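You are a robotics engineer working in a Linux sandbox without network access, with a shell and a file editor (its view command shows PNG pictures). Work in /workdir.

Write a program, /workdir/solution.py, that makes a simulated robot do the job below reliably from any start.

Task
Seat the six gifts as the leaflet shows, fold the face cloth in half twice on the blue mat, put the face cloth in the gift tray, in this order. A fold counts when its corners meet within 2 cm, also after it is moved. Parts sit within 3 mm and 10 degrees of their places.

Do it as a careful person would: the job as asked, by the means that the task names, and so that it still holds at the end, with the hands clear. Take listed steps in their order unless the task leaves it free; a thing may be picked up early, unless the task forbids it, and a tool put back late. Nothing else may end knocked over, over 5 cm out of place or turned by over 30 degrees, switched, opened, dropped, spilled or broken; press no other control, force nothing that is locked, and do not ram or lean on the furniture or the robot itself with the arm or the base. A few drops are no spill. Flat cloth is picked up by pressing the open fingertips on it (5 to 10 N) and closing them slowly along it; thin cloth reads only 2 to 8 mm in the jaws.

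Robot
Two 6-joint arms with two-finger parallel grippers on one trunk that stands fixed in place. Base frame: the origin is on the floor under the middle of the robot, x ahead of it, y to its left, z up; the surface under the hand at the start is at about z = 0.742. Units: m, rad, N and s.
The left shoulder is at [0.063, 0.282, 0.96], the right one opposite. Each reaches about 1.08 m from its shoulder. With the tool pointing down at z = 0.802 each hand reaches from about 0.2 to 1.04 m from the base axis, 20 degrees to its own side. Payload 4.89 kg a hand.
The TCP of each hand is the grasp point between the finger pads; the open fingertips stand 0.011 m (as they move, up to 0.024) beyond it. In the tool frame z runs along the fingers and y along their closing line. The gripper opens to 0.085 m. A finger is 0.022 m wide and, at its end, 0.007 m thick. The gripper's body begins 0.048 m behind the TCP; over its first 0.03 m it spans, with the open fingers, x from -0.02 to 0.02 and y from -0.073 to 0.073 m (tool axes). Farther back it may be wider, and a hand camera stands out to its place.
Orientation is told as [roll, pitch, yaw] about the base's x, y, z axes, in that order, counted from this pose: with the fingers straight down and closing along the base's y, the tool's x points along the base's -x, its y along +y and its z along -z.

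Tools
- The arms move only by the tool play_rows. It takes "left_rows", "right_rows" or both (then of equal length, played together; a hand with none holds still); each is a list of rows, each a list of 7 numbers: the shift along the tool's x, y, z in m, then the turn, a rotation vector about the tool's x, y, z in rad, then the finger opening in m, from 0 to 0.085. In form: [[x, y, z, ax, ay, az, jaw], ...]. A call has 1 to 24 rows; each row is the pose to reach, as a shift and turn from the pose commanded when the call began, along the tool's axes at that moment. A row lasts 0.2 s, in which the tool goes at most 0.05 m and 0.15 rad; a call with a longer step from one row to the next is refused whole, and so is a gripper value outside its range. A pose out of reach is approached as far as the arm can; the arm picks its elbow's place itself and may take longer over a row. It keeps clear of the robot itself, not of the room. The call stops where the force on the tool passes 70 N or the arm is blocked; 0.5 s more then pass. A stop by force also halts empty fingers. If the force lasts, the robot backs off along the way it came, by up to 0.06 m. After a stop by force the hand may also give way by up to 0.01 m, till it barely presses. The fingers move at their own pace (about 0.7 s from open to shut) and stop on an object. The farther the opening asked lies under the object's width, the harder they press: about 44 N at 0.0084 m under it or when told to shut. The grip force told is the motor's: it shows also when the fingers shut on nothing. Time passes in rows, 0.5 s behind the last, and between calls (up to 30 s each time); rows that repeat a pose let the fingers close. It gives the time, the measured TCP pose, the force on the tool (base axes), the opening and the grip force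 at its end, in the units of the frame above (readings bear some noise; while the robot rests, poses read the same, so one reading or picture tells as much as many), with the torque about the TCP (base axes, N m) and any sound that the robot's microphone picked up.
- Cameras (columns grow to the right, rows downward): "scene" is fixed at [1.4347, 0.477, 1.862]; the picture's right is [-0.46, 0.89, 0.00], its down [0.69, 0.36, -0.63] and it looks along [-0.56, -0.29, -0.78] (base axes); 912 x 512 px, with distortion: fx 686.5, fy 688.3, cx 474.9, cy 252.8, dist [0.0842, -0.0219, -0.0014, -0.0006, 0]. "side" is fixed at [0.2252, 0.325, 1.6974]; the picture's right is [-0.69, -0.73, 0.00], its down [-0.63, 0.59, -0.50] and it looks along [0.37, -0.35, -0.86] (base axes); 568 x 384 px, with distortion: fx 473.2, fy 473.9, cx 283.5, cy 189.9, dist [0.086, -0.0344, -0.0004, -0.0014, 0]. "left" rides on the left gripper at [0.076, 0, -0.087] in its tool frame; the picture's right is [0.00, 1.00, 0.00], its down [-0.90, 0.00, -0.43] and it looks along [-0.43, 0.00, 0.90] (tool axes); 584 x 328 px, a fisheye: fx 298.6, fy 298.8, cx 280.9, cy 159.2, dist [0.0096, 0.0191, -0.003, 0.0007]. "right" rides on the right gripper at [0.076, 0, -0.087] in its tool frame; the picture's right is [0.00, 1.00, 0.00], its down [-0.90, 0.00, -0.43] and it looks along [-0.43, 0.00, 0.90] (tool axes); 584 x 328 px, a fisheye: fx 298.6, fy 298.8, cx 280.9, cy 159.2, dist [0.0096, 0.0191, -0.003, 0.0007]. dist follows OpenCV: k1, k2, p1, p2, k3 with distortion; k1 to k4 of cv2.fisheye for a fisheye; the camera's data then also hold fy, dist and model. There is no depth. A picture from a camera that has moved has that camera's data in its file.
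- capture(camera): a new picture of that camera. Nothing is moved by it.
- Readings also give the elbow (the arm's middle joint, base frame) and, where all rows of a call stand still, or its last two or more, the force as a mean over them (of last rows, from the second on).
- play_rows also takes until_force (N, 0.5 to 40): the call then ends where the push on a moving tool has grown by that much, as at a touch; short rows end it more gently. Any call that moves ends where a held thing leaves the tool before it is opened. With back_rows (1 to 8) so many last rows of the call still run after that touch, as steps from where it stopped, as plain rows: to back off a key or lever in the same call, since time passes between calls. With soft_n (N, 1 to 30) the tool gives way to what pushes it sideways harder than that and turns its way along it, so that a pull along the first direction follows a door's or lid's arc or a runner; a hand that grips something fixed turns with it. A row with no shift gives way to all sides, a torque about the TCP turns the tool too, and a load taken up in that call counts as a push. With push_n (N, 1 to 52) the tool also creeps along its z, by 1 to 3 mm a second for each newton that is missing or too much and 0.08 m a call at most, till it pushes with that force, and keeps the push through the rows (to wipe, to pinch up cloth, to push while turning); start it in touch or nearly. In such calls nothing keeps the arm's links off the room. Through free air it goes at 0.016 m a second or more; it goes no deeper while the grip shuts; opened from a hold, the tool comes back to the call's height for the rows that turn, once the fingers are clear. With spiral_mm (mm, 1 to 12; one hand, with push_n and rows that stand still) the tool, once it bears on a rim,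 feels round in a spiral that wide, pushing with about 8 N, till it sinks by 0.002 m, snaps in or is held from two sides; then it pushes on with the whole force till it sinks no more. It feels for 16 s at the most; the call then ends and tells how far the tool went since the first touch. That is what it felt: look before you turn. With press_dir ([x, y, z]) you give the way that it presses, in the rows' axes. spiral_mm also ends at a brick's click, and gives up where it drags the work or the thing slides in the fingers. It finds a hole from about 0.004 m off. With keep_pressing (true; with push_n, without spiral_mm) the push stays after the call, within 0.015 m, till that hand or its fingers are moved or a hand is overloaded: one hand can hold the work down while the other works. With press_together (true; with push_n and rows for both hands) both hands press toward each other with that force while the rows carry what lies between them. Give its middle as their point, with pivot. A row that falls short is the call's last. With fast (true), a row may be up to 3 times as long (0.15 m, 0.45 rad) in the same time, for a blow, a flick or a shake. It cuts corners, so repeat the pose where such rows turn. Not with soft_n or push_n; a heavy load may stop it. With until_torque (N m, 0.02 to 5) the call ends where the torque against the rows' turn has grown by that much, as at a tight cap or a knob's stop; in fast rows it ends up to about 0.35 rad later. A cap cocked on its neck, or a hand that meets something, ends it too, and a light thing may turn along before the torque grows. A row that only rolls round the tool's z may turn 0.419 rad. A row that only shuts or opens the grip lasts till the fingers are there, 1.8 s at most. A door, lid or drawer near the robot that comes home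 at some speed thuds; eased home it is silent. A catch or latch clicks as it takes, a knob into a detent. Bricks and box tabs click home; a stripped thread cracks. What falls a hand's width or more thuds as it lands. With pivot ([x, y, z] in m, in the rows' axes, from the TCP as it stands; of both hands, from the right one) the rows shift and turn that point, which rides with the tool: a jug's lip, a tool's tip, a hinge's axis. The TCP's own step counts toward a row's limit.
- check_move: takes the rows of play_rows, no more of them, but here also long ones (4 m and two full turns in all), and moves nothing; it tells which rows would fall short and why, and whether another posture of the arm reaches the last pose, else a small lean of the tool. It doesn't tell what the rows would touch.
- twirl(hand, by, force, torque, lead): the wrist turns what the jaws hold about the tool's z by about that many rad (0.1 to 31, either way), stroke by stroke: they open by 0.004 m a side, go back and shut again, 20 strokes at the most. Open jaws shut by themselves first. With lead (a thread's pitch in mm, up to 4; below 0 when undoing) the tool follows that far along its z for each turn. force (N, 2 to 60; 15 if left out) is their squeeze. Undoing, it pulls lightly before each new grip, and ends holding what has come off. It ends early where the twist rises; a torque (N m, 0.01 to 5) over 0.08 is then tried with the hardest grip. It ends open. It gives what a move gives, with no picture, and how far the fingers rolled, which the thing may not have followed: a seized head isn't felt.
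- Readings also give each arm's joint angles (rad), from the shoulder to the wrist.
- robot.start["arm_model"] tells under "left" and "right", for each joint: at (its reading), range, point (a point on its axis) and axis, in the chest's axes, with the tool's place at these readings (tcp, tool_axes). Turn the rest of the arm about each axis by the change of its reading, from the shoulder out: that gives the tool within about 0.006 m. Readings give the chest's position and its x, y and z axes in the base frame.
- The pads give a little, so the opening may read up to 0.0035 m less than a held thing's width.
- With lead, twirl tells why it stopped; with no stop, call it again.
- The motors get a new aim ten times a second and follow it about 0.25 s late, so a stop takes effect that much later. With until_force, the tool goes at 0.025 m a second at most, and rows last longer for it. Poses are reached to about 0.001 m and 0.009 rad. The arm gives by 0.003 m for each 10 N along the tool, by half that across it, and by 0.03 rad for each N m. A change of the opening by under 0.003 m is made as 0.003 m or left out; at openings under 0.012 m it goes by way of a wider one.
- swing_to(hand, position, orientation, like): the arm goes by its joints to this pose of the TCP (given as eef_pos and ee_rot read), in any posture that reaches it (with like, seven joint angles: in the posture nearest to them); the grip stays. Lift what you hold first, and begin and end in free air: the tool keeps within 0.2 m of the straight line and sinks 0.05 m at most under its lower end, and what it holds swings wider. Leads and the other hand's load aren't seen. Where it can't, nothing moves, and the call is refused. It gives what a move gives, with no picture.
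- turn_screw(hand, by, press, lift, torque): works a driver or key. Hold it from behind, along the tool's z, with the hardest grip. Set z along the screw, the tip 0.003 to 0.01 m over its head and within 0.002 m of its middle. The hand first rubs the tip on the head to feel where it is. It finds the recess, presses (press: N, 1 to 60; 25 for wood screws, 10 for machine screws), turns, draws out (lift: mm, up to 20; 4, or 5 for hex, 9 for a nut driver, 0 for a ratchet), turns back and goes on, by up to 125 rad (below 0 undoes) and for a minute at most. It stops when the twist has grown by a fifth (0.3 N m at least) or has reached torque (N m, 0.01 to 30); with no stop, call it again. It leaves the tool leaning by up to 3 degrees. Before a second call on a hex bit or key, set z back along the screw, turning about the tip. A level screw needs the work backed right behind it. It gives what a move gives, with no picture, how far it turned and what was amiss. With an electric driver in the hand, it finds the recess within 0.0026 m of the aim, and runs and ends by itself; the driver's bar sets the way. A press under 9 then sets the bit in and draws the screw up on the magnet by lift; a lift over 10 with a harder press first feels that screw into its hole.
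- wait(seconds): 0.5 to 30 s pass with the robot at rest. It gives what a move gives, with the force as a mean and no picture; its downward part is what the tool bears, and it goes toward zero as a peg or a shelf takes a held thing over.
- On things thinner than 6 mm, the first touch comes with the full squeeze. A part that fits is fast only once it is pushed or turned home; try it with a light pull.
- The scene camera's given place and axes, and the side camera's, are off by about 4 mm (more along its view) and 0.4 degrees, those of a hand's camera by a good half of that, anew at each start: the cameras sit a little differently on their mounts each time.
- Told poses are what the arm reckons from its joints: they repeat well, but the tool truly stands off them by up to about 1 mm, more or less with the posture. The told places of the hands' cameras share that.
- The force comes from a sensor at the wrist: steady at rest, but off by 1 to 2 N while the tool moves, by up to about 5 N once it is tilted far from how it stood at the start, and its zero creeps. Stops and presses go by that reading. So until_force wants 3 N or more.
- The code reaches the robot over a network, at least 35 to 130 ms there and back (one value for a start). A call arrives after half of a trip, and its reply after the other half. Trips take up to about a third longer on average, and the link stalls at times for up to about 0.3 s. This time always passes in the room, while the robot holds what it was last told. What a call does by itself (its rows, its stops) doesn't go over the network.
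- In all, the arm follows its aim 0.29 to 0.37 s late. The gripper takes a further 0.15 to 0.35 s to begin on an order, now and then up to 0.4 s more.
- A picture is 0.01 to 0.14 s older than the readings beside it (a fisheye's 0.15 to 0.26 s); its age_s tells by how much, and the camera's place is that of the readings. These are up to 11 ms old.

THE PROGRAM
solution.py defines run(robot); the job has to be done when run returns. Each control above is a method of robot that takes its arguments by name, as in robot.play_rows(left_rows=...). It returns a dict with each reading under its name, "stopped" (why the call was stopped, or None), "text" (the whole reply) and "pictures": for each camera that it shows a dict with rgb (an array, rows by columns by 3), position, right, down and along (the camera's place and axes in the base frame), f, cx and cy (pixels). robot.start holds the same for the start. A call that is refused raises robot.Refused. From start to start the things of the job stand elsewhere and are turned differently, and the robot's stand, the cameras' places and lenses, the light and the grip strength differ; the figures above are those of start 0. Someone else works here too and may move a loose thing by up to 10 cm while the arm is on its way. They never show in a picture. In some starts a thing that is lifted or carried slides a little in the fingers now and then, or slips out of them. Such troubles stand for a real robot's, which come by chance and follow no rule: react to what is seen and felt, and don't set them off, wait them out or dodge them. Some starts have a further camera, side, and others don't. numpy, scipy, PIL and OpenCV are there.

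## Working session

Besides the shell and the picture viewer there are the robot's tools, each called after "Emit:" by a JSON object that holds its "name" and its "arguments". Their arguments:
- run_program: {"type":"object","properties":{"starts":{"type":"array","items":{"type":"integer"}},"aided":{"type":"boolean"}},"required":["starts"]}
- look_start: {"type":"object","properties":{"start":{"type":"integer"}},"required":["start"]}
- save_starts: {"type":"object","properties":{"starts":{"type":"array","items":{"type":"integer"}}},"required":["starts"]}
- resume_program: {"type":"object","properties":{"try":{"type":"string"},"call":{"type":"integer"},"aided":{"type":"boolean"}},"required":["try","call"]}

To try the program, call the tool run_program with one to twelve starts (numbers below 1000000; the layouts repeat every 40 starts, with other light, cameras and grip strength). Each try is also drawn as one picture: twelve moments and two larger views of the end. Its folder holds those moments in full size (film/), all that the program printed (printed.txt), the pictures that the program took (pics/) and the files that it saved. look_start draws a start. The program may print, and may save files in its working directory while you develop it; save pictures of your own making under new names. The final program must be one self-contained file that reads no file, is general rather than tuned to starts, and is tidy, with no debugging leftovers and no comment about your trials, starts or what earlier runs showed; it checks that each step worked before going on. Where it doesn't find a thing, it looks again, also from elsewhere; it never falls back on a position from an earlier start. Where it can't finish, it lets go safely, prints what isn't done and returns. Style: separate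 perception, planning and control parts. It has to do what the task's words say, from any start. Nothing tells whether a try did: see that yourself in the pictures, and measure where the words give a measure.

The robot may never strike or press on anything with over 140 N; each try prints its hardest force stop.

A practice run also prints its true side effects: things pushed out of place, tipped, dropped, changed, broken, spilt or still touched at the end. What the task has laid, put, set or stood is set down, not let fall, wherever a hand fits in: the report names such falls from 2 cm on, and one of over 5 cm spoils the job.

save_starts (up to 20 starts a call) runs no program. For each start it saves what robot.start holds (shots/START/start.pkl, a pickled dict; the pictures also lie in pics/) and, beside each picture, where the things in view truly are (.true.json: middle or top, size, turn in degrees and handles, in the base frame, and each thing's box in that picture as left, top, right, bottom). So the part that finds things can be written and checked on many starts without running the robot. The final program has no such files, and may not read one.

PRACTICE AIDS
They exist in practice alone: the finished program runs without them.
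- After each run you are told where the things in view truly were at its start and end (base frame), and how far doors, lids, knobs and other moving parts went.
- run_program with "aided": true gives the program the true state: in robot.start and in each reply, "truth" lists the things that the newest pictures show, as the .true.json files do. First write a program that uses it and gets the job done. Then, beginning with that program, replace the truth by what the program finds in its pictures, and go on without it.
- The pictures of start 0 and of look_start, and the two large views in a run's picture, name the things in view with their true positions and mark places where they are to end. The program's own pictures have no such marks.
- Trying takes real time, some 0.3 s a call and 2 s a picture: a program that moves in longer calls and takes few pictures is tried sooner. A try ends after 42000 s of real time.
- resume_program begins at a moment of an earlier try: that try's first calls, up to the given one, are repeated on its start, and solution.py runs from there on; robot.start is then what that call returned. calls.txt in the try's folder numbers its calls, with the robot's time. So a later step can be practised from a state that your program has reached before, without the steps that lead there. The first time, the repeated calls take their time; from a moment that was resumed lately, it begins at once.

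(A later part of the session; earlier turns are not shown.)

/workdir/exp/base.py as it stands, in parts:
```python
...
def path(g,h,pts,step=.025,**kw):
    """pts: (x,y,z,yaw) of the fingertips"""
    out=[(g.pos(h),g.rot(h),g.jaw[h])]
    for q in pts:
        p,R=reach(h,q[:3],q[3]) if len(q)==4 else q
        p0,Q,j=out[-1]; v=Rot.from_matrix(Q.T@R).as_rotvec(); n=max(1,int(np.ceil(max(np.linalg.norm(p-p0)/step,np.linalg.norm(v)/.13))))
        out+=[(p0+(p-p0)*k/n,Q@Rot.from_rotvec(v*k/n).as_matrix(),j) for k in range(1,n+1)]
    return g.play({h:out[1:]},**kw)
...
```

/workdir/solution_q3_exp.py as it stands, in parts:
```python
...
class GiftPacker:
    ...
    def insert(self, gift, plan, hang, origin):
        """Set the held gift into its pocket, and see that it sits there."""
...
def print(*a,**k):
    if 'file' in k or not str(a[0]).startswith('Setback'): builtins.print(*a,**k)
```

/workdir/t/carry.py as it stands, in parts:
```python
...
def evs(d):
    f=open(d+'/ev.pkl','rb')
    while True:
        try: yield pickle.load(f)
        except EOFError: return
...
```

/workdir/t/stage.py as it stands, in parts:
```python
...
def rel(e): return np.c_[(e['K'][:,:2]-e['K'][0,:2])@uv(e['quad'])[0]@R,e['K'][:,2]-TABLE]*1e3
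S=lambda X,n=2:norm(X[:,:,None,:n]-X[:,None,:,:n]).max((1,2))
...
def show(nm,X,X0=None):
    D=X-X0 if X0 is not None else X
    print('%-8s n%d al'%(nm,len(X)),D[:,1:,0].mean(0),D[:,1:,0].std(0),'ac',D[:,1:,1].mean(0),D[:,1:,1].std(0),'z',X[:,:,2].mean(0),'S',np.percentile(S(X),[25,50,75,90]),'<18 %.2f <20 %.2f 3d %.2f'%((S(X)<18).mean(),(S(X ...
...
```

```bash
cd /workdir && cat > t/s069.py <<'E'
import sys; sys.path.insert(0,'/workdir/t')
from stage import *
T=[]
for d in sorted(glob.glob('runs/069_*')):
    for e in evs(d):
        if e['kind']!='tell': continue
        if e['tag']=='pre': T.append(dict(d=d))
        if T: T[-1].setdefault(e['tag'],e)
T=[t for t in T if 'end' in t]
print(len(T))
for ag in (0,1):
  print('== again',ag)
  for var in sorted({t['pre']['var'] for t in T}):
    TT=[t for t in T if t['pre']['var']==var and bool(t['pre']['again'])==bool(ag)]
    if not TT: continue
    X={k:np.array([rel(t[k]) for t in TT]) for k in ('pre','shut','end')}
    print('VAR',var); show('pre',X['pre']); show('end',X['end'],X['pre'])
    print('   S',S(X['pre']).round(0),'->',S(X['end']).round(0),'D',S(X['end'],3).round(0))
E
python t/s069.py; sed -n 222,245p runs/069_start657/log.txt | cut -c1-260
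```

```text
132
== again 0
VAR high
pre      n5 al [ 6.   5.8 -4.9] [2.5 3.2 1.5] ac [ 7.4 13.   5. ] [2.6 5.3 3. ] z [ 3.   9.4 12.8 23.6] S [16.8 17.  17.5 19.4] <18 0.80 <20 0.80 3d 0.20
end      n5 al [-0.9  0.2  1.8] [2.4 2.7 3.5] ac [ 1.8  0.8 -2.3] [4.3 4.4 3.1] z [ 7.  10.2 17.2 28.6] S [15.  18.  18.8 20.7] <18 0.40 <20 0.80 3d 0.20
   S [21. 17. 17. 13. 17.] -> [19. 18. 15.  9. 22.] D [22. 21. 19. 28. 25.]
VAR highslow
pre      n12 al [ 6.3  4.4 -5.9] [3.6 2.8 2.3] ac [ 7.2 13.6  4.6] [3.4 5.4 4.3] z [ 3.3  9.9 15.3 23.1] S [14.2 16.1 19.5 21.6] <18 0.58 <20 0.75 3d 0.33
end      n12 al [0.5 3.6 4.8] [3.4 2.4 2.3] ac [ -5.2 -14.5 -16. ] [ 8.3  8.8 10.3] z [ 8.8 15.3 22.3 30.8] S [17.1 19.3 22.9 27.2] <18 0.42 <20 0.58 3d 0.00
   S [24. 22. 15. 21. 16. 12. 13. 19. 13. 15. 16. 18.] -> [17. 17. 16. 20. 16. 28. 28. 22. 17. 24. 20. 19.] D [39. 23. 23. 23. 29. 28. 31. 30. 25. 28. 24. 34.]
VAR low
pre      n11 al [ 6.4  5.3 -4.4] [2.4 2.4 1.6] ac [ 8.9 13.3  3.5] [2.1 4.2 2.1] z [ 3.3  7.9 14.7 23.8] S [12.6 14.9 16.7 18.4] <18 0.82 <20 0.91 3d 0.18
end      n11 al [-0.3  1.8  2.9] [2.2 2.2 2.3] ac [-7.  -9.8 -8.8] [6.3 5.9 6.4] z [ 8.  14.  23.3 33.4] S [12.4 14.6 16.  16.8] <18 0.91 <20 0.91 3d 0.00
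   S [13. 18. 17. 15. 10. 12. 15. 13. 14. 16. 23.] -> [15. 21. 12. 16. 13. 13. 11. 15. 17. 11. 16.] D [24. 35. 33. 30. 22. 23. 21. 33. 31. 21. 25.]
VAR slow
pre      n13 al [ 6.   3.9 -5.3] [2.9 2.6 2.3] ac [ 9.7 13.7  4.4] [3.7 4.5 3.8] z [ 3.3  8.2 15.3 22.2] S [13.5 15.1 17.5 18.2] <18 0.85 <20 0.92 3d 0.23
end      n13 al [0.  2.2 3.5] [1.9 2.  2.9] ac [-2.8 -5.5 -7.3] [3.9 4.3 5.9] z [ 7.9 12.8 21.8 30.2] S [14.8 15.3 17.  21. ] <18 0.85 <20 0.85 3d 0.23
   S [14. 15. 18. 17. 25. 17. 17. 11. 13. 17. 12. 15. 13.] -> [15. 17. 22. 15. 25. 16. 15. 12. 17. 17. 10. 15. 13.] D [19. 23. 25. 25. 26. 24. 26. 26. 20. 19. 23. 22. 43.]
== again 1
VAR base
pre      n20 al [7.3 9.6 1.6] [4.5 5.1 5.9] ac [ 3.5  4.5 -6.3] [5.3 4.8 8.7] z [ 9.7 14.6 23.3 30.9] S [14.6 17.  21.1 23.4] <18 0.60 <20 0.70 3d 0.10
end      n20 al [1.  2.2 3.1] [2.  1.9 2. ] ac [ 1.1 -0.9 -3.3] [3.7 4.6 6. ] z [11.5 17.5 28.4 33.6] S [17.1 19.4 22.8 27.5] <18 0.40 <20 0.60 3d 0.00
   S [16. 21. 23. 12. 25. 16. 22. 18. 17. 13. 13. 21. 11. 19. 15. 24. 17. 15. 11. 17.] -> [16. 28. 28. 13. 27. 18. 25. 15. 20. 17. 22. 21. 19. 22. 20. 25. 18. 13. 14. 19.] D [25. 31. 30. 25. 32. 26. 46. 28. 28. 27. 27. 25. 24. 29. 21. 35. 38. 25. 21. 24.]
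VAR high
pre      n20 al [ 7.8 10.2  2.6] [4.7 4.5 5.3] ac [ 5.4  4.3 -6.8] [4.6 7.1 9.2] z [ 9.8 15.4 23.6 29.9] S [16.5 18.4 20.9 21.6] <18 0.45 <20 0.70 3d 0.25
end      n20 al [2.3 2.6 4. ] [2.6 3.2 4.7] ac [-3.5 -4.6 -4.9] [4.3 6.7 7.7] z [10.2 15.4 22.8 30. ] S [17.8 22.  24.1 29.2] <18 0.30 <20 0.40 3d 0.05
   S [19. 22. 18. 17. 20. 24. 15. 15. 13. 17. 16. 21. 10. 18. 20. 21. 22. 18. 19. 21.] -> [18. 23. 14. 22. 23. 24. 15. 20. 20. 16. 17. 29. 17. 19. 34. 29. 22. 24. 28. 22.] D [20. 27. 22. 32. 24. 33. 22. 34. 27. 24. 34. 32. 25. 26. 39. 30. 28. 36. 30. 26.]
VAR highslow
pre      n18 al [7.  9.5 1.6] [3.6 3.8 3.2] ac [ 4.4  4.3 -8.3] [3.8 4.6 4.5] z [ 9.8 16.3 25.1 31.3] S [14.5 16.7 19.1 20. ] <18 0.67 <20 0.89 3d 0.11
end      n18 al [2.2 2.8 3.3] [3.2 3.2 3.8] ac [-2.5 -9.  -8.3] [7.3 8.4 7.4] z [ 9.7 15.3 23.9 30.5] S [18.5 22.8 29.  31.2] <18 0.17 <20 0.39 3d 0.00
   S [16. 20. 16. 13. 18. 13. 15. 17. 22. 21. 19. 16. 20. 18. 13. 12. 14. 19.] -> [18. 30. 24. 16. 22. 30. 26. 19. 36. 33. 18. 15. 21. 24. 19. 31. 18. 24.] D [22. 31. 30. 32. 29. 35. 29. 27. 37. 36. 25. 28. 27. 39. 27. 44. 24. 32.]
VAR low
pre      n15 al [ 9.  11.9  5.9] [6.2 5.7 7.8] ac [ 4.8  6.  -4.6] [ 6.   9.2 10.5] z [10.3 15.1 22.  31.5] S [16.5 19.2 22.8 23.8] <18 0.47 <20 0.53 3d 0.13
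end      n15 al [1.  2.  2.8] [3.  2.5 3.6] ac [-0.   0.3 -0.2] [4.8 4.2 5.8] z [11.1 17.1 25.8 35.4] S [18.6 21.2 23.2 24.5] <18 0.20 <20 0.33 3d 0.00
   S [18. 14. 23. 24. 15. 20. 16. 16. 17. 17. 19. 22. 23. 24. 22.] -> [26. 21. 24. 25. 20. 22. 18. 17. 15. 21. 19. 24. 15. 22. 22.] D [37. 24. 24. 32. 38. 41. 20. 28. 29. 25. 28. 33. 29. 37. 29.]
VAR slow
pre      n18 al [ 8.3 10.4  2.3] [4.4 4.3 4.8] ac [  2.8   0.5 -11.2] [7.3 9.5 7.8] z [ 9.6 15.7 23.9 30.4] S [17.9 18.6 22.5 23.8] <18 0.28 <20 0.61 3d 0.06
end      n18 al [1.3 2.8 3.1] [3.1 3.1 4.2] ac [0.9 0.7 2.1] [7.1 7.5 8.6] z [10.5 17.1 25.9 31.8] S [17.7 19.8 21.4 25.7] <18 0.33 <20 0.56 3d 0.06
   S [18. 18. 16. 16. 16. 24. 18. 19. 18. 24. 15. 21. 21. 24. 19. 23. 18. 24.] -> [19. 17. 20. 17. 24. 26. 13. 21. 18. 20. 21. 22. 25. 27. 18. 17. 19. 21.] D [19. 30. 23. 29. 35. 27. 24. 27. 27. 27. 25. 29. 29. 40. 33. 22. 23. 28.]
[735 t1832] X pat u [  6   1 -10] v [ 5 11 13] z [ 7 16 20 27] S18 D26 {}
[737 t1837]    aim [('r', 3, 15)]
[737 t1837] X pre u [  6   1 -10] v [ 5 11 13] z [ 7 16 20 27] S18 D26 {'var': 'slow', 'again': 1}
[741 t1849] X shut u [9 6 0] v [ 1 -2 -2] z [12 21 39 42] S10 D30 {'w': 9.5}
[747 t1869] cloth area 0.24 true 0.24 sides [ 6 13 24 14] diag [18 17] cand 
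[747 t1869] X end u [ 9  7 -4] v [3 5 6] z [ 7 17 22 30] S13 D24 {}
[749 t1871]    aim [('r', 3, 16)]
[749 t1871] X pre u [ 9  7 -4] v [3 5 6] z [ 7 17 22 30] S13 D24 {'var': 'high', 'again': 2}
[753 t1884] X shut u [10  8 -1] v [0 0 1] z [16 21 37 46] S11 D30 {'w': 9.2}
[759 t1901] cloth area 0.24 true 0.23 sides [ 8 13 27 10] diag [21 16] cand 
[759 t1901] X end u [  2  -4 -15] v [ 8 12 13] z [ 7 13 18 25] S20 D27 {}
[762 t1908]    aim [('r', 3, 19)]
[762 t1908] X pre u [  2  -4 -15] v [ 8 12 13] z [ 7 13 18 25] S20 D27 {'var': 'low', 'again': 3}
[765 t1921] STOP stopped in row 23 (right hand): the force on the tool passed its limit at 82 N (the readings are from after the stop); the commanded pose is now the measured one
[765 t1921] play !! stopped in row 23 (right hand): the force on the tool passed its limit
[771 t1933] cloth area 0.27 true 0.25 sides [11 22 43 20] diag [28 28] cand 
[773 t1937]    aim [('r', 3, 129)]
[776 t1944]    pinch [('r', 10.1, 22, 'tilt 0.00')]
[783 t1962] cloth area 0.35 true 0.33 sides [48 23 67 52] diag [49 83] cand 1:60/0.7 2:141/0.3 3:108/0.7 3:3/0.7 1:109/0.4 0:2/0.4
[786 t1972]    aim [('l', 2, 33)]
[789 t1979]    pinch [('l', 4.8, 15, 'tilt 0.00')]
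[797 t2002] tray lost
[797 t2002] cloth area 0.64 true 0.61 sides [184  93 183 158] diag [116 275] cand 3:44/0.6 3:6/0.5 2:0/0.8 2:113/0.4 1:6/0.5 0:9/0.5
[802 t2019]    aim [('l', 2, 36), ('r', 3, 35)]
```

```bash
cd /workdir && cat src/45_plan_cloth.py
```

```text
# A knot of a stroke on the cloth: the fingertips' place, the heading along which they close, their
# opening, the wrist's tilt toward that heading, and whether the tool may lean to gain reach.
Knot = namedtuple("Knot", "point heading opening tilt loose", defaults=(0.0, 0.0, True))
# A stroke takes hold of the cloth with a kind of grip, may lift it clear, leads it somewhere and
# leaves it there.
Stroke = namedtuple("Stroke", "grip take lift lead leave", defaults=([], [], []))
# How a hand does a stroke: on which side its camera is, and its pitch about the closing line.
STYLES = [(side, pitch) for pitch in (0.0, 0.15, -0.15, 0.3, -0.3, 0.45, -0.45, 0.6, -0.6) for side in (1, -1)]

PINCH = 0.05
# A grip at a corner stands this far from the hem beside it.
GRIP_INSET = 0.018
CLOTH_HOVER = TABLE + 0.085
# The first fold puts the upper layer this far toward the end that stays down in the second, to
# make up for the shorter way of the inner layers round the second crease.
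LAYER_LEAD = 0.012
# How far short of its goal the fingers stop with a scooped hem, which unrolls when they open.
FIRST_SHORT, SECOND_SHORT = 0.035, 0.038
# By the number of layers: how far inside its hem a scoop holds the cloth down, how far from the
# corner it does so, and at which height the shut fingertips move the top layer alone.
SCOOP_DEPTH = {1: 0.037, 2: 0.043}
SCOOP_INSET = {1: 0.019, 2: 0.058}
NUDGE_HEIGHT = {2: 0.0075, 4: 0.017, IN_TRAY: 0.019}
# The folded cloth is carried by a grip this far inside its open corner.
SQUEEZE_DEPTH, SQUEEZE_PRESS = 0.027, 0.002
# That grip shifts the top layer away from the first crease, so it has to lie this much short; it
# falls half as much short by itself.
CARRY_CREEP = 0.006


def knot_pose(hand, knot, style):
    side, pitch = style
    axes = leaned(tool_axes(knot.heading + side * np.pi / 2, pitch), direction(knot.heading), knot.tilt)
    home = unit((ARM_BASE[hand] - knot.point)[:2])
    for lean in np.arange(0, 0.81 if knot.loose else 0.01, 0.04):
        tool = leaned(axes, home, lean)
        rise = 0.011 * abs(tool[2, 0]) + knot.opening / 2 * (abs(tool[2, 1]) - abs(axes[2, 1]))
        pose = tips_at(knot.point + UP * rise, tool, knot.opening)
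        if wrist_span(hand, pose) < UPPER_ARM + FOREARM - 0.012:
            break
    return pose


def narrowed(stroke, share):
    """A stroke that makes only a share of its move from the end of its lift to the start of its lead."""
    shift = (1 - share) * (stroke.lift[-1].point - stroke.lead[0].point)
    lead, leave = ([knot._replace(point=knot.point + shift) for knot in part] for part in stroke[-2:])
    return stroke._replace(lead=lead, leave=leave)


class Handling(namedtuple("Handling", "slant strokes styles")):
    """A stroke and a style for one hand or both; slant tells how far from upright the tools are."""

    def poses(self, *parts):
        return {hand: [knot_pose(hand, knot, self.styles[hand]) for part in parts for knot in getattr(stroke, part)]
                for hand, stroke in self.strokes.items()}


def stroke_options(bench, hand, stroke):
    """Each style in which a hand can do a stroke, the most upright first, with the arm's postures."""
    _, take, lift, lead, leave = stroke
    if not bench.bears_fingers(knot_pose(hand, take[1], STYLES[0])):
        return
    closing = [take[1]._replace(opening=take[1].opening / 3), take[-1]]
    knots = take[1::-1] + closing + lift + lead[::-1 - len(lead) // 12 * 3][::-1] + leave[-1:]
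    knots += narrowed(stroke, 0.0).lead[:0:-2] if lift else []
    for style in STYLES:
        if bench.has_jammed(hand, knot_pose(hand, take[0], style)):
            continue
        arms = []
        for knot in knots:
            pose = knot_pose(hand, knot, style)
            arm = posture(hand, pose)
            if bench.margin(hand, pose) < 0 or bench.tray_room(arm) < 0.001:
                break
            if arms and abs(arm.roll - arms[-1].roll) > np.pi:
                break
            arms.append(arm)
        else:
            yield style, arms


def plan_handling(bench, strokes):
    """The most upright way for the hands to do their strokes together, or None."""
    first, *other = [stroke_options(bench, hand, stroke) for hand, stroke in strokes.items()]
    first = list(itertools.islice(first, None if other else 1))
    choices = [(sum(abs(style[1]) for style, _ in choice), choice)
               for choice in (itertools.product(first, *other) if first else ())]
    for total, choice in sorted(choices, key=lambda c: c[0]):
        styles, arms = zip(*choice)
        if not other or min(map(arm_gap, *arms)) > 0.02:
            return Handling(total, strokes, dict(zip(strokes, styles)))
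    return None


def slant(plan):
    return np.inf if plan is None else plan.slant


def cheapest(rated):
    """Of pairs of a cost and a plan or None, the plan for which cost and slant are least."""
    return min(rated, key=lambda pair: pair[0] + slant(pair[1]), default=(0, None))[1]


def best_hand(bench, stroke):
    """The stroke done by the hand that stays most nearly upright in it, or None."""
    hands = sorted(HANDS, key=lambda hand: norm(ARM_BASE[hand] - stroke.take[0].point))
    return min((plan_handling(bench, {hand: stroke}) for hand in hands), key=slant)


def pinch_grip(point, inward):
    """Above a point, open on the cloth there, and shut; this takes the top layer alone."""
    return Stroke("pinch", [
        Knot(at_height(point, CLOTH_HOVER), inward, PINCH, 0.0, False),
        Knot(at_height(point, TABLE + 0.007), inward, PINCH, 0.0, False),
        Knot(at_height(point + 0.4 * PINCH * direction(inward), TABLE + 0.004), inward, 0.0, 0.0, False)])


def scoop_grip(edge, inward, layers):
    """The inner finger rests on the layers while the outer one, on the mat, pushes them up to it."""
    knots, way, thickness = [], direction(inward), 0.0038 * layers
    depth = SCOOP_DEPTH[layers]
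    for opening in np.linspace(depth + 0.012, thickness + 0.005, 14):
        tilt = np.arcsin(thickness / (opening + 0.007))
        point = edge + (depth - opening / 2 * np.cos(tilt)) * way
        z = TABLE + thickness - 0.0013 - opening / 2 * np.sin(tilt)
        knots.append(Knot(at_height(point, z), inward, opening, -tilt, False))
    return Stroke("scoop", [knots[0]._replace(point=at_height(knots[0].point, CLOTH_HOVER)), *knots,
                            knots[-1]._replace(opening=0.0)])


def flap(grip):
    """How much of the hem lies folded back when the cloth is laid down from this grip."""
    return 0.058 if grip.grip == "pinch" else FIRST_SHORT


def brush_knots(last, way, opening=0.035, length=0.08, rise=0.0):
    """The fingers open and brush the hem that they held, which lies folded back, out flat."""
    return [last._replace(point=last.point + shift, opening=opening)
            for shift in (at_height(0.012 * way), at_height(length * way, rise))]


def arc_knots(start, end, height=0.065):
    """From a knot over an arc to a point, where the tool is upright."""
    return [Knot(start.point + (end - start.point) * (t / 2 + (1 - np.cos(np.pi * t)) / 4)
                 + UP * height * np.sin(np.pi * t), start.heading, 0.0, start.tilt * (1 - t))
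            for t in np.linspace(0, 1, 17)[1:]]


def first_fold_strokes(square, hands, toward):
    """Corners 0 and 3 of the square go onto 1 and 2; toward is 1 to lead to 3's side, else -1."""
    strokes, across = {}, unit(square[2] - square[1])
    for hand, held, met, side in zip(hands, square[[0, 3]], square[[1, 2]], (1, -1)):
        way, inset = unit(met - held), SCOOP_INSET[1] * side * across
        grip = scoop_grip(held + inset, heading(way), 1)
        end = met + inset - FIRST_SHORT * way + toward * LAYER_LEAD * across
        lead = arc_knots(grip.take[-1], at_height(end, TABLE + 0.018))
        strokes[hand] = grip._replace(lead=lead, leave=brush_knots(lead[-1], way, 0.03, 0.042, 0.012))
    return strokes


def strip_of(square, toward):
    """The corners after the first fold: the free ones, first that which moves next, then the crease's."""
    creased = (square[:2].mean(0), square[2:].mean(0))[::-toward]
    return np.array([*square[1:3][::toward], *creased])


def stack_of(strip):
    """The corners after the second fold: that at which all four meet, then along the ends of the strip."""
    return np.array([strip[1], strip[2], strip[2:].mean(0), strip[:2].mean(0)])


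def second_fold_stroke(strip):
    way = unit(strip[1] - strip[0])
    inset = SCOOP_INSET[2] * leftward(way) * np.sign(leftward(way) @ (strip[3] - strip[0]))
    skew = way * ((strip[3] - strip[0]) @ way) * SCOOP_INSET[2] / norm(strip[3] - strip[0])
    grip = scoop_grip(strip[0] + inset + skew, heading(way), 2)
    end = strip[1] + inset + CARRY_CREEP / 2 * unit(inset) - skew - SECOND_SHORT * way
    lead = arc_knots(grip.take[-1], at_height(end, TABLE + 0.03))
    return grip._replace(lead=lead, leave=brush_knots(lead[-1], way, 0.04, 0.07, 0.004))


def plan_nudge(bench, point, shift, layers):
    """How the shut fingertips slide the top layer of the folded cloth along, or None."""
    z = TABLE + NUDGE_HEIGHT[layers]
    path = [at_height(*spot) for spot in ((point, CLOTH_HOVER), (point, z), (point + shift, z),
                                          (point + shift, z + 0.015), (point + shift, z + 0.03))]
    strokes = ([Knot(spot, heading(shift) + turn, loose=False) for spot in path] for turn in (0.0, np.pi / 2))
    return min((best_hand(bench, Stroke("touch", knots[:2], [], knots[2:3], knots[3:])) for knots in strokes),
               key=slant)


def plan_pat(bench, stack, layers):
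    """How the shut fingertips press the open corner of the folded cloth flat, or None."""
    return plan_nudge(bench, stack[0] + 0.036 * direction(bisector(stack, 0)), np.zeros(2), layers)


def raising_stroke(stack):
    """Squeeze the folded cloth across the corner at which its four corners meet, and raise it on end."""
    way, across = direction(bisector(stack, 0)), bisector(stack, 0) + np.pi / 2
    point = at_height(stack[0] + SQUEEZE_DEPTH * way, TABLE - SQUEEZE_PRESS)
    closing = [Knot(point, across, opening, loose=False) for opening in np.linspace(OPEN, 0.02, 20)]
    take = [closing[0]._replace(point=at_height(point, CLOTH_HOVER)), *closing,
            Knot(point + UP * 0.001, across, loose=False)]
    return Stroke("scoop", take, lead=[Knot(point + at_height(run * way, rise), across)
                                       for run, rise in ((0.012, 0.05), (0.05, 0.12), (0.09, 0.2))])


def stow_stroke(stack, place):
    """Lift the folded cloth and draw it down onto a place in the tray."""
    stroke, way = raising_stroke(stack), direction(bisector(place, 0))
    held, last = stroke.lead[-1], raising_stroke(place).take[-1]
    down = [Knot(at_height(last.point[:2] + run * way, TRAY_FLOOR + rise), last.heading)
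            for run, rise in ((0.1, 0.196), (0.1, 0.146), (0.05, 0.086), (0.015, 0.036), (0.0, 0.006))]
    over = [Knot(held.point + t * (down[0].point - held.point), held.heading + t * wrap(last.heading - held.heading))
            for t in (1 / 3, 2 / 3)]
    opened = down[-1]._replace(opening=0.066)
    return stroke._replace(lead=stroke.lead + over + down,
                           leave=[opened, opened._replace(point=opened.point + UP * 0.08)])


Stowing = namedtuple("Stowing", "slant handling place")


def plan_stowing(bench, stack):
    """How one hand takes the folded cloth to the tray and where its corners will be, or None."""
    rated, middle = [], to_world(bench.tray, box(*COMPARTMENT).mean(0))
    for turn in wrap(bench.tray[2] + np.pi / 2 * np.arange(4) - heading(stack[1] - stack[0])):
        place = turned(stack - stack.mean(0), turn)
        place += middle - 0.011 * unit(place[0])
        plan = best_hand(bench, stow_stroke(stack, place))
        rated.append((0.03 * abs(turn), plan and Stowing(plan.slant, plan, place)))
    return cheapest(rated)


Folding = namedtuple("Folding", "slant handling strip")


def plan_folding(bench, square, bound=np.inf):
    """How to do both folds and lift the result, with side 3-0 of the square going first; or None."""
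    if box_distance(bench.mat, MAT, strip_of(square, 1)).max() > -0.01:
        return None
    plans = []
    for toward in (1, -1):
        strip = strip_of(square, toward)
        later = 2 * slant(best_hand(bench, raising_stroke(stack_of(strip))))
        if later < bound:
            later += 2 * slant(best_hand(bench, second_fold_stroke(strip)))
        if later < bound:
            first = min((plan_handling(bench, first_fold_strokes(square, hands, toward))
                         for hands in (HANDS, HANDS[::-1])), key=slant)
            plans += [Folding(first.slant + later, first, strip)] if first else []
    return min(plans, key=slant, default=None)


def folding_places(bench):
    """Squares on the free part of the mat, those best within both arms' reach first."""
    rated = []
    for centre in Chart(bench.mat, MAT - CLOTH, 0.02).points.reshape(-1, 2):
        for angle in bench.mat[2] + np.radians(np.arange(0, 360, 15)):
            square = to_world(np.array([*centre, angle]), centred_box((CLOTH, CLOTH)))
            if box_distance(bench.mat, MAT, square).max() > -0.035:
                continue
            if box_distance(bench.tray, TRAY, np.linspace(square, np.roll(square, 1, 0), 6)).min() < 0.04:
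                continue
            far = np.array([norm(square - ARM_BASE[hand][:2]) for hand in HANDS]) - (0, 0.06, 0.06, 0)
            stretch = min(max(far[0, :2].max(), far[1, 2:].max()), max(far[1, :2].max(), far[0, 2:].max()))
            rated.append((max(stretch, 0.8) + 0.1 * stretch - 0.05 * np.cos(angle)
                          + 0.2 * abs(to_local(bench.mat, centre)[1]), square))
    return [square for _, square in sorted(rated, key=lambda r: r[0])]


def plan_workplaces(bench):
    """Squares on which the cloth can be spread out for folding, the best first, and that one's slant."""
    found = []
    for count, square in enumerate(folding_places(bench)):
        if found and count > max(300 * found[0][0], 400 - 80 * len(found)):
            break
        bound = min([np.inf] + [least for least, other in found if same_place(square, other)]) - 0.01
        plan = plan_folding(bench, square, bound) if bound > 0 else None
        if slant(plan) < bound:
            found = [pair for pair in found if not same_place(square, pair[1])] + [(plan.slant, square)]
            found.sort(key=lambda pair: pair[0])
    if not found:
        raise Unfinished("there is no room within reach to fold the face cloth")
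    return [square for least, square in found[:6] if least < found[0][0] + 1], found[0][0]


def same_place(square, other):
    return norm(square[:, None] - other).min(1).max() < 0.06


def free_room(bench, point):
    """How far a point lies inside the part of the mat that the tray leaves free."""
    return min(-box_distance(bench.mat, MAT, point), box_distance(bench.tray, TRAY, point) - 0.01)


def lay_strokes(bench, grips, end, way):
    """Lift the cloth clear by one grip or two, and draw it down onto the mat, going that way to the end.

    Of two grips the first comes to the left of the way, and they are a hem's length apart.
    """
    hang, span = (0.2, CLOTH - 0.02) if len(grips) == 2 else (0.29, 0.0)
    middle = np.mean([grip.take[-1].point for grip in grips], 0)
    rise = np.interp(box_distance(bench.tray, TRAY, middle), (0.05, 0.2), (hang + 0.05, 0.5 * hang))
    raised, strokes = middle + UP * rise, []
    down = [at_height(end - run * way, TABLE + height) for run, height in (
        (hang + 0.04, hang + 0.05), (0.7 * hang + 0.035, 0.7 * hang), (0.05, 0.03), (0.0, 0.011))]
    for grip, out in zip(grips, (leftward(way), -leftward(way))):
        held = grip.take[-1]
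        arm = (held.point - middle)[:2]
        twist = wrap(heading(out) - heading(arm) if span else heading(way) - held.heading)
        turn = twist + wrap(heading(way) - held.heading - twist, np.pi)
        slack = np.clip(norm(arm) - 0.005, 0.0, 0.1) * unit(arm)
        lift = [Knot(raised + t * (down[0] - raised) + at_height(turned(slack, t * twist))
                     + UP * t * (1 - t) * (down[0] - raised), held.heading + t * turn) for t in np.linspace(0, 1, 4)]
        lead = [Knot(point + at_height(span / 2 * out), held.heading + turn) for point in down]
        strokes.append(grip._replace(lift=lift, lead=lead, leave=brush_knots(lead[-1], way, length=flap(grip) + 0.022)))
    return strokes


def plan_drag(bench, grips, centre):
    """How one hand lays the cloth out by the first of the grips that it can do, or None."""
    lines = []
    for way, back in itertools.product(direction(bench.mat[2] + np.arange(12) * np.pi / 6), (0.08, 0.14)):
        tail = centre - back * way
        stretch = max(norm(tail + 0.05 * way - ARM_BASE[hand][:2]) for hand in HANDS)
        if (free_room(bench, tail) > 0.06 and free_room(bench, tail + 0.34 * way) > 0.03
                and box_distance(bench.tray, TRAY, tail + 0.37 * way) > 0.05):
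            lines.append((min(free_room(bench, tail), 0.12) - max(stretch, 0.8), tail + 0.29 * way, way))
    for grip in grips:
        if not best_hand(bench, grip):
            continue
        inward = direction(grip.take[0].heading)
        for _, end, way in sorted(lines, key=lambda line: -line[0] - 0.02 * line[2] @ inward):
            plan = best_hand(bench, *lay_strokes(bench, [grip], end, way))
            if plan:
                return plan
    return None


def plan_spread(bench, grips, squares):
    """How both hands lay the cloth by the ends of a hem on the first square that allows it, or None."""
    short = np.mean([flap(grip) for grip in grips])
    pairings = [hands for hands in (HANDS, HANDS[::-1]) if plan_handling(bench, dict(zip(hands, grips)))]
    for square in squares:
        rated = []
        for hands, k, order in itertools.product(pairings, range(4), (1, -1)):
            hem, way = square[[k, k - 1]], unit(square[k] - square[k - 3])
            strokes = lay_strokes(bench, grips[::order], hem.mean(0) - short * way, way)
            twist = max(abs(stroke.lift[-1].heading - stroke.lift[0].heading) for stroke in strokes)
            turns_over = any(direction(stroke.lead[0].heading) @ way > 0 for stroke in strokes)
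            if twist < 2.9 and turns_over and box_distance(bench.tray, TRAY, hem + 0.04 * way).min() > 0.025:
                rated.append((0.1 * twist - 2 * min(0.04, free_room(bench, hem.mean(0) - 0.29 * way)),
                              plan_handling(bench, dict(zip(hands[::order], strokes)))))
        if cheapest(rated):
            return cheapest(rated)
    return None


def plan_relaying(bench, quad, squares):
    """How both hands scoop up a hem of the cloth that lies open and lay it smooth on a square."""
    rated = []
    for a, b in zip(quad, np.roll(quad, -1, 0)):
        inset = GRIP_INSET * unit(b - a)
        grips = [scoop_grip(point, heading(b - a) + np.pi / 2, 1) for point in (a + inset, b - inset)]
        rated.append((30 * max(0.0, CLOTH - norm(b - a)), plan_spread(bench, grips, squares)))
    return cheapest(rated)


def hem_grip(corner, side):
    """A grip that folds up the hem on one side of a corner."""
    hem = corner.inward + side * corner.half
    edge, inward = corner.point + GRIP_INSET * direction(hem), hem - side * np.pi / 2
    if corner.upper:
        return pinch_grip(edge + (0.006 + PINCH / 2) * direction(inward), inward)
    return scoop_grip(edge, inward, 1)._replace(grip="grope")


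def hem_between(a, b, outline):
    """How likely two corners are the ends of one hem, and the grips for that hem."""
    runs, guesses = np.linspace(0.04, CLOTH - 0.035, 30)[:, None], []
    for sides in itertools.product((1, -1), repeat=2):
        one, other = (c.point + runs * direction(c.inward + side * c.half) for c, side in zip((a, b), sides))
        guesses.append((norm(one - other[::-1]).min(), sides))
    fit = np.interp(norm(a.point - b.point) / CLOTH, (0.4, 0.8, 0.94, 1.04, 1.09), (0.3, 0.8, 1, 1, 0), left=0)
    outside = np.mean(norm(np.linspace(a.point, b.point, 20)[:, None] - outline[::3]).min(1) < 0.012)
    return (a.likeness * b.likeness * fit * (0.6 + 0.4 * outside),
            [hem_grip(corner, side) for corner, side in zip((a, b), min(guesses)[1])])


def pinch_near(outline, target, inward):
    """The pinch nearest to a target in which both open fingers stand on the cloth, or None."""
    ring = np.float32(outline[::3])
    spots = turned([(x, y) for x in (-PINCH / 2, PINCH / 2) for y in (-0.006, 0.006)], inward)
    points = Chart((*target, inward), (0.11, 0.11), 0.003).points.reshape(-1, 2)
    for point in points[np.argsort(norm(points - target))]:
        if all(cv2.pointPolygonTest(ring, tuple(point + spot), True) > 0.004 for spot in spots):
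            return pinch_grip(point, inward)
    return None


def single_grips(cloth, chance):
    """Grips for one hand: at the cloth's own corners, at what sticks out, or where it is nearest."""
    outline, middle = cloth.outline, cloth.outline.mean(0)
    for corner in sorted(cloth.corners, key=lambda c: chance() - c.likeness):
        yield from (hem_grip(corner, side) for side in (1, -1) if corner.likeness > 0.55)
    nearest = outline[norm(outline).argmin()]
    ends = sorted(cloth.tips, key=lambda tip: chance() + norm(tip.point) - 4 * norm(tip.point - middle))
    for (point, inward, *_), turn in itertools.product(
            ends + [(nearest, heading(middle - nearest)), (middle, 0.0)], (0.0, 0.8, -0.8, 1.6)):
        yield from filter(None, [pinch_near(outline, point, inward + turn)])


def plan_unfolding(bench, cloth, squares, last, chance):
    """The next move toward a flat cloth: not by the same two corners as the last, and varied by chance."""
    laid = [np.mean([knot.point[:2] for knot in stroke.leave], 0) for stroke in last.strokes.values()] if last else []
    hems = []
    for pair in itertools.combinations(cloth.corners, 2):
        score, grips = hem_between(*pair, cloth.outline)
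        again = len(laid) == 2 and all(norm(laid - corner.point).min() < 0.06 for corner in pair)
        hems.append((score * (0.3 if again and area(cloth.outline) < 0.75 * CLOTH ** 2 else 1 + chance()), grips))
    hems.sort(key=lambda hem: -hem[0])
    plans = ((-3 * score, plan_spread(bench, grips, squares)) for score, grips in hems[:8] if score > 0.15)
    return (cheapest(itertools.islice((pair for pair in plans if pair[1]), 3))
            or plan_drag(bench, single_grips(cloth, chance), squares[0].mean(0)))
```

```bash
cd /workdir && ls -la src && cat src/65_control_cloth.py
```

```text
total 156
drwxr-xr-x  2 agent agent  4096 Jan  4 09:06 .
drwxr-xr-x 21 agent agent  4096 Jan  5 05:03 ..
-rw-r--r--  1 agent agent  3225 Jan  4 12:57 00_head.py
-rw-r--r--  1 agent agent  2564 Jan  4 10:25 10_geometry.py
-rw-r--r--  1 agent agent 20005 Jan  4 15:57 20_see.py
-rw-r--r--  1 agent agent  8194 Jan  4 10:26 22_see_lie.py
-rw-r--r--  1 agent agent 11510 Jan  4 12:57 25_see_cloth.py
-rw-r--r--  1 agent agent 24164 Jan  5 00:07 40_plan.py
-rw-r--r--  1 agent agent 22639 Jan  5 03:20 45_plan_cloth.py
-rw-r--r--  1 agent agent 30646 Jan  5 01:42 60_control.py
-rw-r--r--  1 agent agent 11778 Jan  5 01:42 65_control_cloth.py
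-rw-r--r--  1 agent agent   836 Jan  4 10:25 90_run.py
class ClothHands:
    """Does strokes on the cloth."""

    def __init__(self, arms, eyes, bench):
        self.arms, self.eyes, self.bench = arms, eyes, bench

    def handle(self, plan, cloth, pace=0.03):
        """Carry out a plan; where it jams, the next one has to begin from other poses."""
        earlier, self.bench.jams = self.bench.jams, []
        if plan is None:
            raise Setback("no hand reaches the face cloth")
        try:
            self.do_strokes(plan, cloth, pace)
        except Jam:
            self.bench.jams = earlier + [{hand: poses[0] for hand, poses in plan.poses("take").items()}]
            raise

    def do_strokes(self, plan, cloth, pace):
        self.get_ready(plan, cloth)
        take = plan.poses("take")
        grips = {"pinch": self.pinch, "grope": self.grope, "scoop": self.scoop, "touch": self.touch}
        for kind, grip in grips.items():
            poses = {hand: take[hand] for hand, stroke in plan.strokes.items() if stroke.grip == kind}
            if poses:
                grip(poses)
        if all(stroke.lift for stroke in plan.strokes.values()):
            self.lead(plan.poses("lift"), pace)
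            plan = self.pull_taut(plan) if len(take) == 2 else plan
        self.lead(plan.poses("lead"), pace)
        leave = plan.poses("leave")
        self.arms.follow({hand: poses[:1] for hand, poses in leave.items()}, step=0.003, turn=0.05)
        self.arms.follow({hand: poses[1:] for hand, poses in leave.items()}, step=0.01)
        for hand in leave:
            self.arms.rise(hand, CLOTH_HOVER)

    def get_ready(self, plan, cloth):
        """Bring the hands to the start of their strokes, and see that the cloth still lies as it did."""
        ways = plan.poses("take", "lift", "lead", "leave")
        goals = {hand: way[0] for hand, way in ways.items()}
        for hand in goals if len(goals) == 1 else ():
            self.arms.clear_way(hand, ways[hand])
        for hand in (*goals, *goals):
            if not self.arms.is_at(hand, goals[hand]):
                self.arms.travel(hand, goals[hand], berth=0.0)
        if not all(self.arms.is_at(*goal) for goal in goals.items()):
            raise Jam("the arms are in each other's way")
        hand = next(iter(goals))
        if not lies_as_before(self.eyes.view(hand), cloth.outline, goals[hand].position):
            raise Setback("the face cloth has moved")

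    def pinch(self, take):
        """Press the open fingertips on the cloth and close them along it."""
        self.arms.follow({hand: [shifted(poses[1], UP * 0.02)] for hand, poses in take.items()}, step=0.02)
        self.arms.follow({hand: poses[1:2] for hand, poses in take.items()}, step=0.004, until_force=6)
        paths = {}
        for hand, poses in take.items():
            now, slide = self.arms.pose(hand), at_height(tips(poses[2]) - tips(poses[1]))
            paths[hand] = [Pose(now.position + t * slide, now.axes, PINCH * (1 - t))
                           for t in np.clip(np.arange(-3, 8) / 6, 0, 1)]
        self.arms.play(paths, push_n=7)
        self.expect_cloth(take)

    def touch(self, take):
        self.arms.follow({hand: [shifted(poses[1], UP * 0.012)] for hand, poses in take.items()}, step=0.02)
        self.arms.follow({hand: poses[1:2] for hand, poses in take.items()}, step=0.003)

    def scoop(self, take):
        """Set the open fingertips down across a hem and close them along the cloth."""
        self.touch(take)
        self.close(take)

    def grope(self, take):
        """Scoop where it is not known how thick the cloth lies."""
        raised = {}
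        for hand, poses in take.items():
            self.arms.move(hand, shifted(poses[1], UP * 0.025), step=0.02)
            touched = self.arms.move(hand, poses[1], step=0.004, until_force=10)
            rise = touched * (self.arms.pose(hand).position - poses[1].position) * UP
            raised[hand] = [shifted(pose, rise) for pose in poses]
        self.close(raised)

    def close(self, take):
        self.arms.play({hand: poses[2:] + poses[-1:] * 3 for hand, poses in take.items()})
        self.expect_cloth(take)

    def expect_cloth(self, hands):
        if min(self.arms.width(hand) for hand in hands) < 0.002:
            raise Setback("the fingers did not get the face cloth")

    def lead(self, ways, pace):
        """Lead the cloth along; if it slips from one of two hands, the other still brings it down."""
        try:
            self.arms.follow(ways, step=pace)
        except Slip:
            hand = next(filter(self.arms.holds, ways), None)
            if hand is None:
                raise
            print(f"Setback: the face cloth has slipped from the {other_hand(hand)} hand.")
            passed = norm(np.array([pose.position for pose in ways[hand]]) - self.arms.pose(hand).position).argmin()
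            self.arms.follow({hand: way[passed:] for hand, way in ways.items()}, step=pace)

    def pull_taut(self, plan):
        """Part the hands until the hem between them is straight; gives the plan for that width."""
        def apart(poses):
            return norm(np.subtract(*map(tips, poses)))

        ends = {hand: poses[:1] for hand, poses in plan.poses("lead").items()}
        limits = apart(self.arms.poses().values()), apart(sum(ends.values(), []))
        try:
            if all(map(self.arms.holds, HANDS)):
                self.arms.follow(ends, step=0.0015, until_force=3.5)
        except Slip:
            print("Setback: the face cloth has slipped as its hem was pulled straight.")
        share = np.interp(apart(self.arms.poses().values()) - 0.008, limits, (0, 1))
        return plan._replace(strokes={hand: narrowed(stroke, share) for hand, stroke in plan.strokes.items()})


class ClothFolder:
    """Spreads the face cloth, folds it twice and lays it in the tray; it starts over if corners miss."""

    def __init__(self, arms, eyes, bench):
        self.arms, self.eyes, self.bench = arms, eyes, bench
        self.hands = ClothHands(arms, eyes, bench)
        self.random = np.random.default_rng(0)
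        self.top_corners = []
        self.stowed = None

    def pack(self):
        for hand in HANDS:
            persist(self.arms, partial(self.eyes.calibrate, hand), 3, "the tray could not be measured")
        persist(self.arms, self.fold_and_stow, 10, "the face cloth could not be packed")

    def fold_and_stow(self):
        """Do what is left to do, and see that the cloth lies folded in the tray."""
        place, self.stowed = self.stowed, None
        if place is None:
            cloth, plan = self.spread(*plan_workplaces(self.bench))
            cloth, strip, lower = self.fold_once(cloth, plan)
            cloth, stack = self.fold_again(cloth, strip, lower)
            place = self.stow(cloth, stack)
        self.stowed = self.check_stowed(place)

    def spread(self, workplaces, least):
        """Lay the cloth out until it is flat where it can be folded; gives it and the plan for that."""
        relaid, last = 0, None
        for count in range(20):
            try:
                cloth = self.eyes.find_cloth()
                cloth, self.top_corners = cloth._replace(corners=self.top_corners or cloth.corners), []
                quad = open_square(cloth)
                plan = None if quad is None else plan_relaying(self.bench, quad, workplaces)
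                lenience = relaid if plan else 3
                if quad is not None and unevenness(cloth.outline, quad) < 0.009 + 0.003 * lenience:
                    folding = min((plan_folding(self.bench, np.roll(quad, k, 0)) for k in range(4)), key=slant)
                    if slant(folding) < least + 0.35 + 0.5 * lenience:
                        return cloth, folding
                relaid += quad is not None
                plan = plan or plan_unfolding(self.bench, cloth, workplaces, last,
                                              lambda: self.random.normal(0, 0.02 * count))
                self.hands.handle(plan, cloth)
                self.bench.cloth, last = workplaces[0], plan
            except Setback as setback:
                self.arms.back_off(setback)
        raise Setback("the face cloth could not be spread out")

    def pat(self, cloth, stack, layers):
        plan = plan_pat(self.bench, stack, layers)
        if plan:
            self.hands.handle(plan, cloth)

    def align(self, cloth, quad, k, layers, goal):
        """Nudge the top layer's corner to a goal; gives the hems there."""
        hems = self.eyes.hems_at(quad, k, layers)
        for _ in range(3):
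            miss = goal(hems) - hems.top
            plan = 0.007 < norm(miss) < 0.035 and plan_nudge(
                self.bench, hems.top + 0.038 * direction(bisector(quad, k)), 1.2 * miss, layers)
            if not plan:
                break
            self.hands.handle(plan, cloth, 0.004)
            hems = self.eyes.hems_at(quad, k, layers)
        return hems

    def expect_meeting(self, quad, *piles):
        """Each pile holds the corners that are to meet at a corner of the quad, with the top one first."""
        gap = max(norm(a - b) for pile in piles for a, b in itertools.combinations(pile, 2))
        if gap > CORNER_GAP:
            self.top_corners = [Corner(pile[0], bisector(quad, k), np.pi / 4, 1.0, True)
                                for k, pile in enumerate(piles)]
            raise Setback(f"the corners of the face cloth lie {1000 * gap:.0f} mm apart")

    def fold_once(self, cloth, plan):
        """Gives the cloth, the strip that it has become, and both corners at the end that stays down."""
        bottoms = [self.eyes.hems_at(plan.strip, k, 1).outer for k in (0, 1)]
        self.hands.handle(plan.handling, cloth)
        cloth, strip = self.eyes.find_folded(plan.strip, 2)
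        lead = LAYER_LEAD * unit(strip[1] - strip[0])
        piles = np.array([[self.align(cloth, strip, k, 2, lambda _: bottom + lead).top, bottom]
                          for k, bottom in enumerate(bottoms)])
        self.expect_meeting(strip, *piles)
        strip[:2] = piles.mean(1) - lead / 2
        return cloth, strip, piles[1]

    def fold_again(self, cloth, strip, lower):
        """Gives the cloth and the stack that it has become."""
        self.hands.handle(best_hand(self.bench, second_fold_stroke(strip)), cloth)
        cloth, stack = self.eyes.find_folded(stack_of(strip), 4)
        self.pat(cloth, stack, 4)
        along, across = unit(stack[0] - stack[[3, 1]])
        goal = lower.mean(0) - along * ((lower[0] - lower[1]) @ along / 2 + 0.001) - CARRY_CREEP * across
        hems = self.align(cloth, stack, 0, 4, lambda _: goal)
        self.expect_meeting(stack, [hems.top, hems.outer, *lower])
        return cloth, stack + hems.outer - stack[0]

    def stow(self, cloth, stack):
        """Gives where the corners of the stack should then be."""
        persist(self.arms, partial(self.eyes.view_insert, HANDS, 0.0, 0.25), 3, "the tray could not be measured")
        plan = plan_stowing(self.bench, stack)
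        self.hands.handle(plan and plan.handling, cloth, 0.012)
        self.bench.cloth = plan.place
        return plan.place

    def check_stowed(self, place):
        """Gives the corners of the stack, once it is seen inside the compartment with its folds kept."""
        cloth, stack = self.eyes.find_folded(place, IN_TRAY)
        if self.bench.part_distance(COMPARTMENT, cloth.outline).max() > 0.006:
            raise Setback("the face cloth does not lie inside its compartment")
        self.pat(cloth, stack, IN_TRAY)
        hems = self.eyes.hems_at(stack, 0, IN_TRAY)
        lower = self.eyes.lower_corners(hems.outer, bisector(stack, 0))
        self.expect_meeting(stack, [hems.top, *hems.jutting, *lower])
        return stack
```

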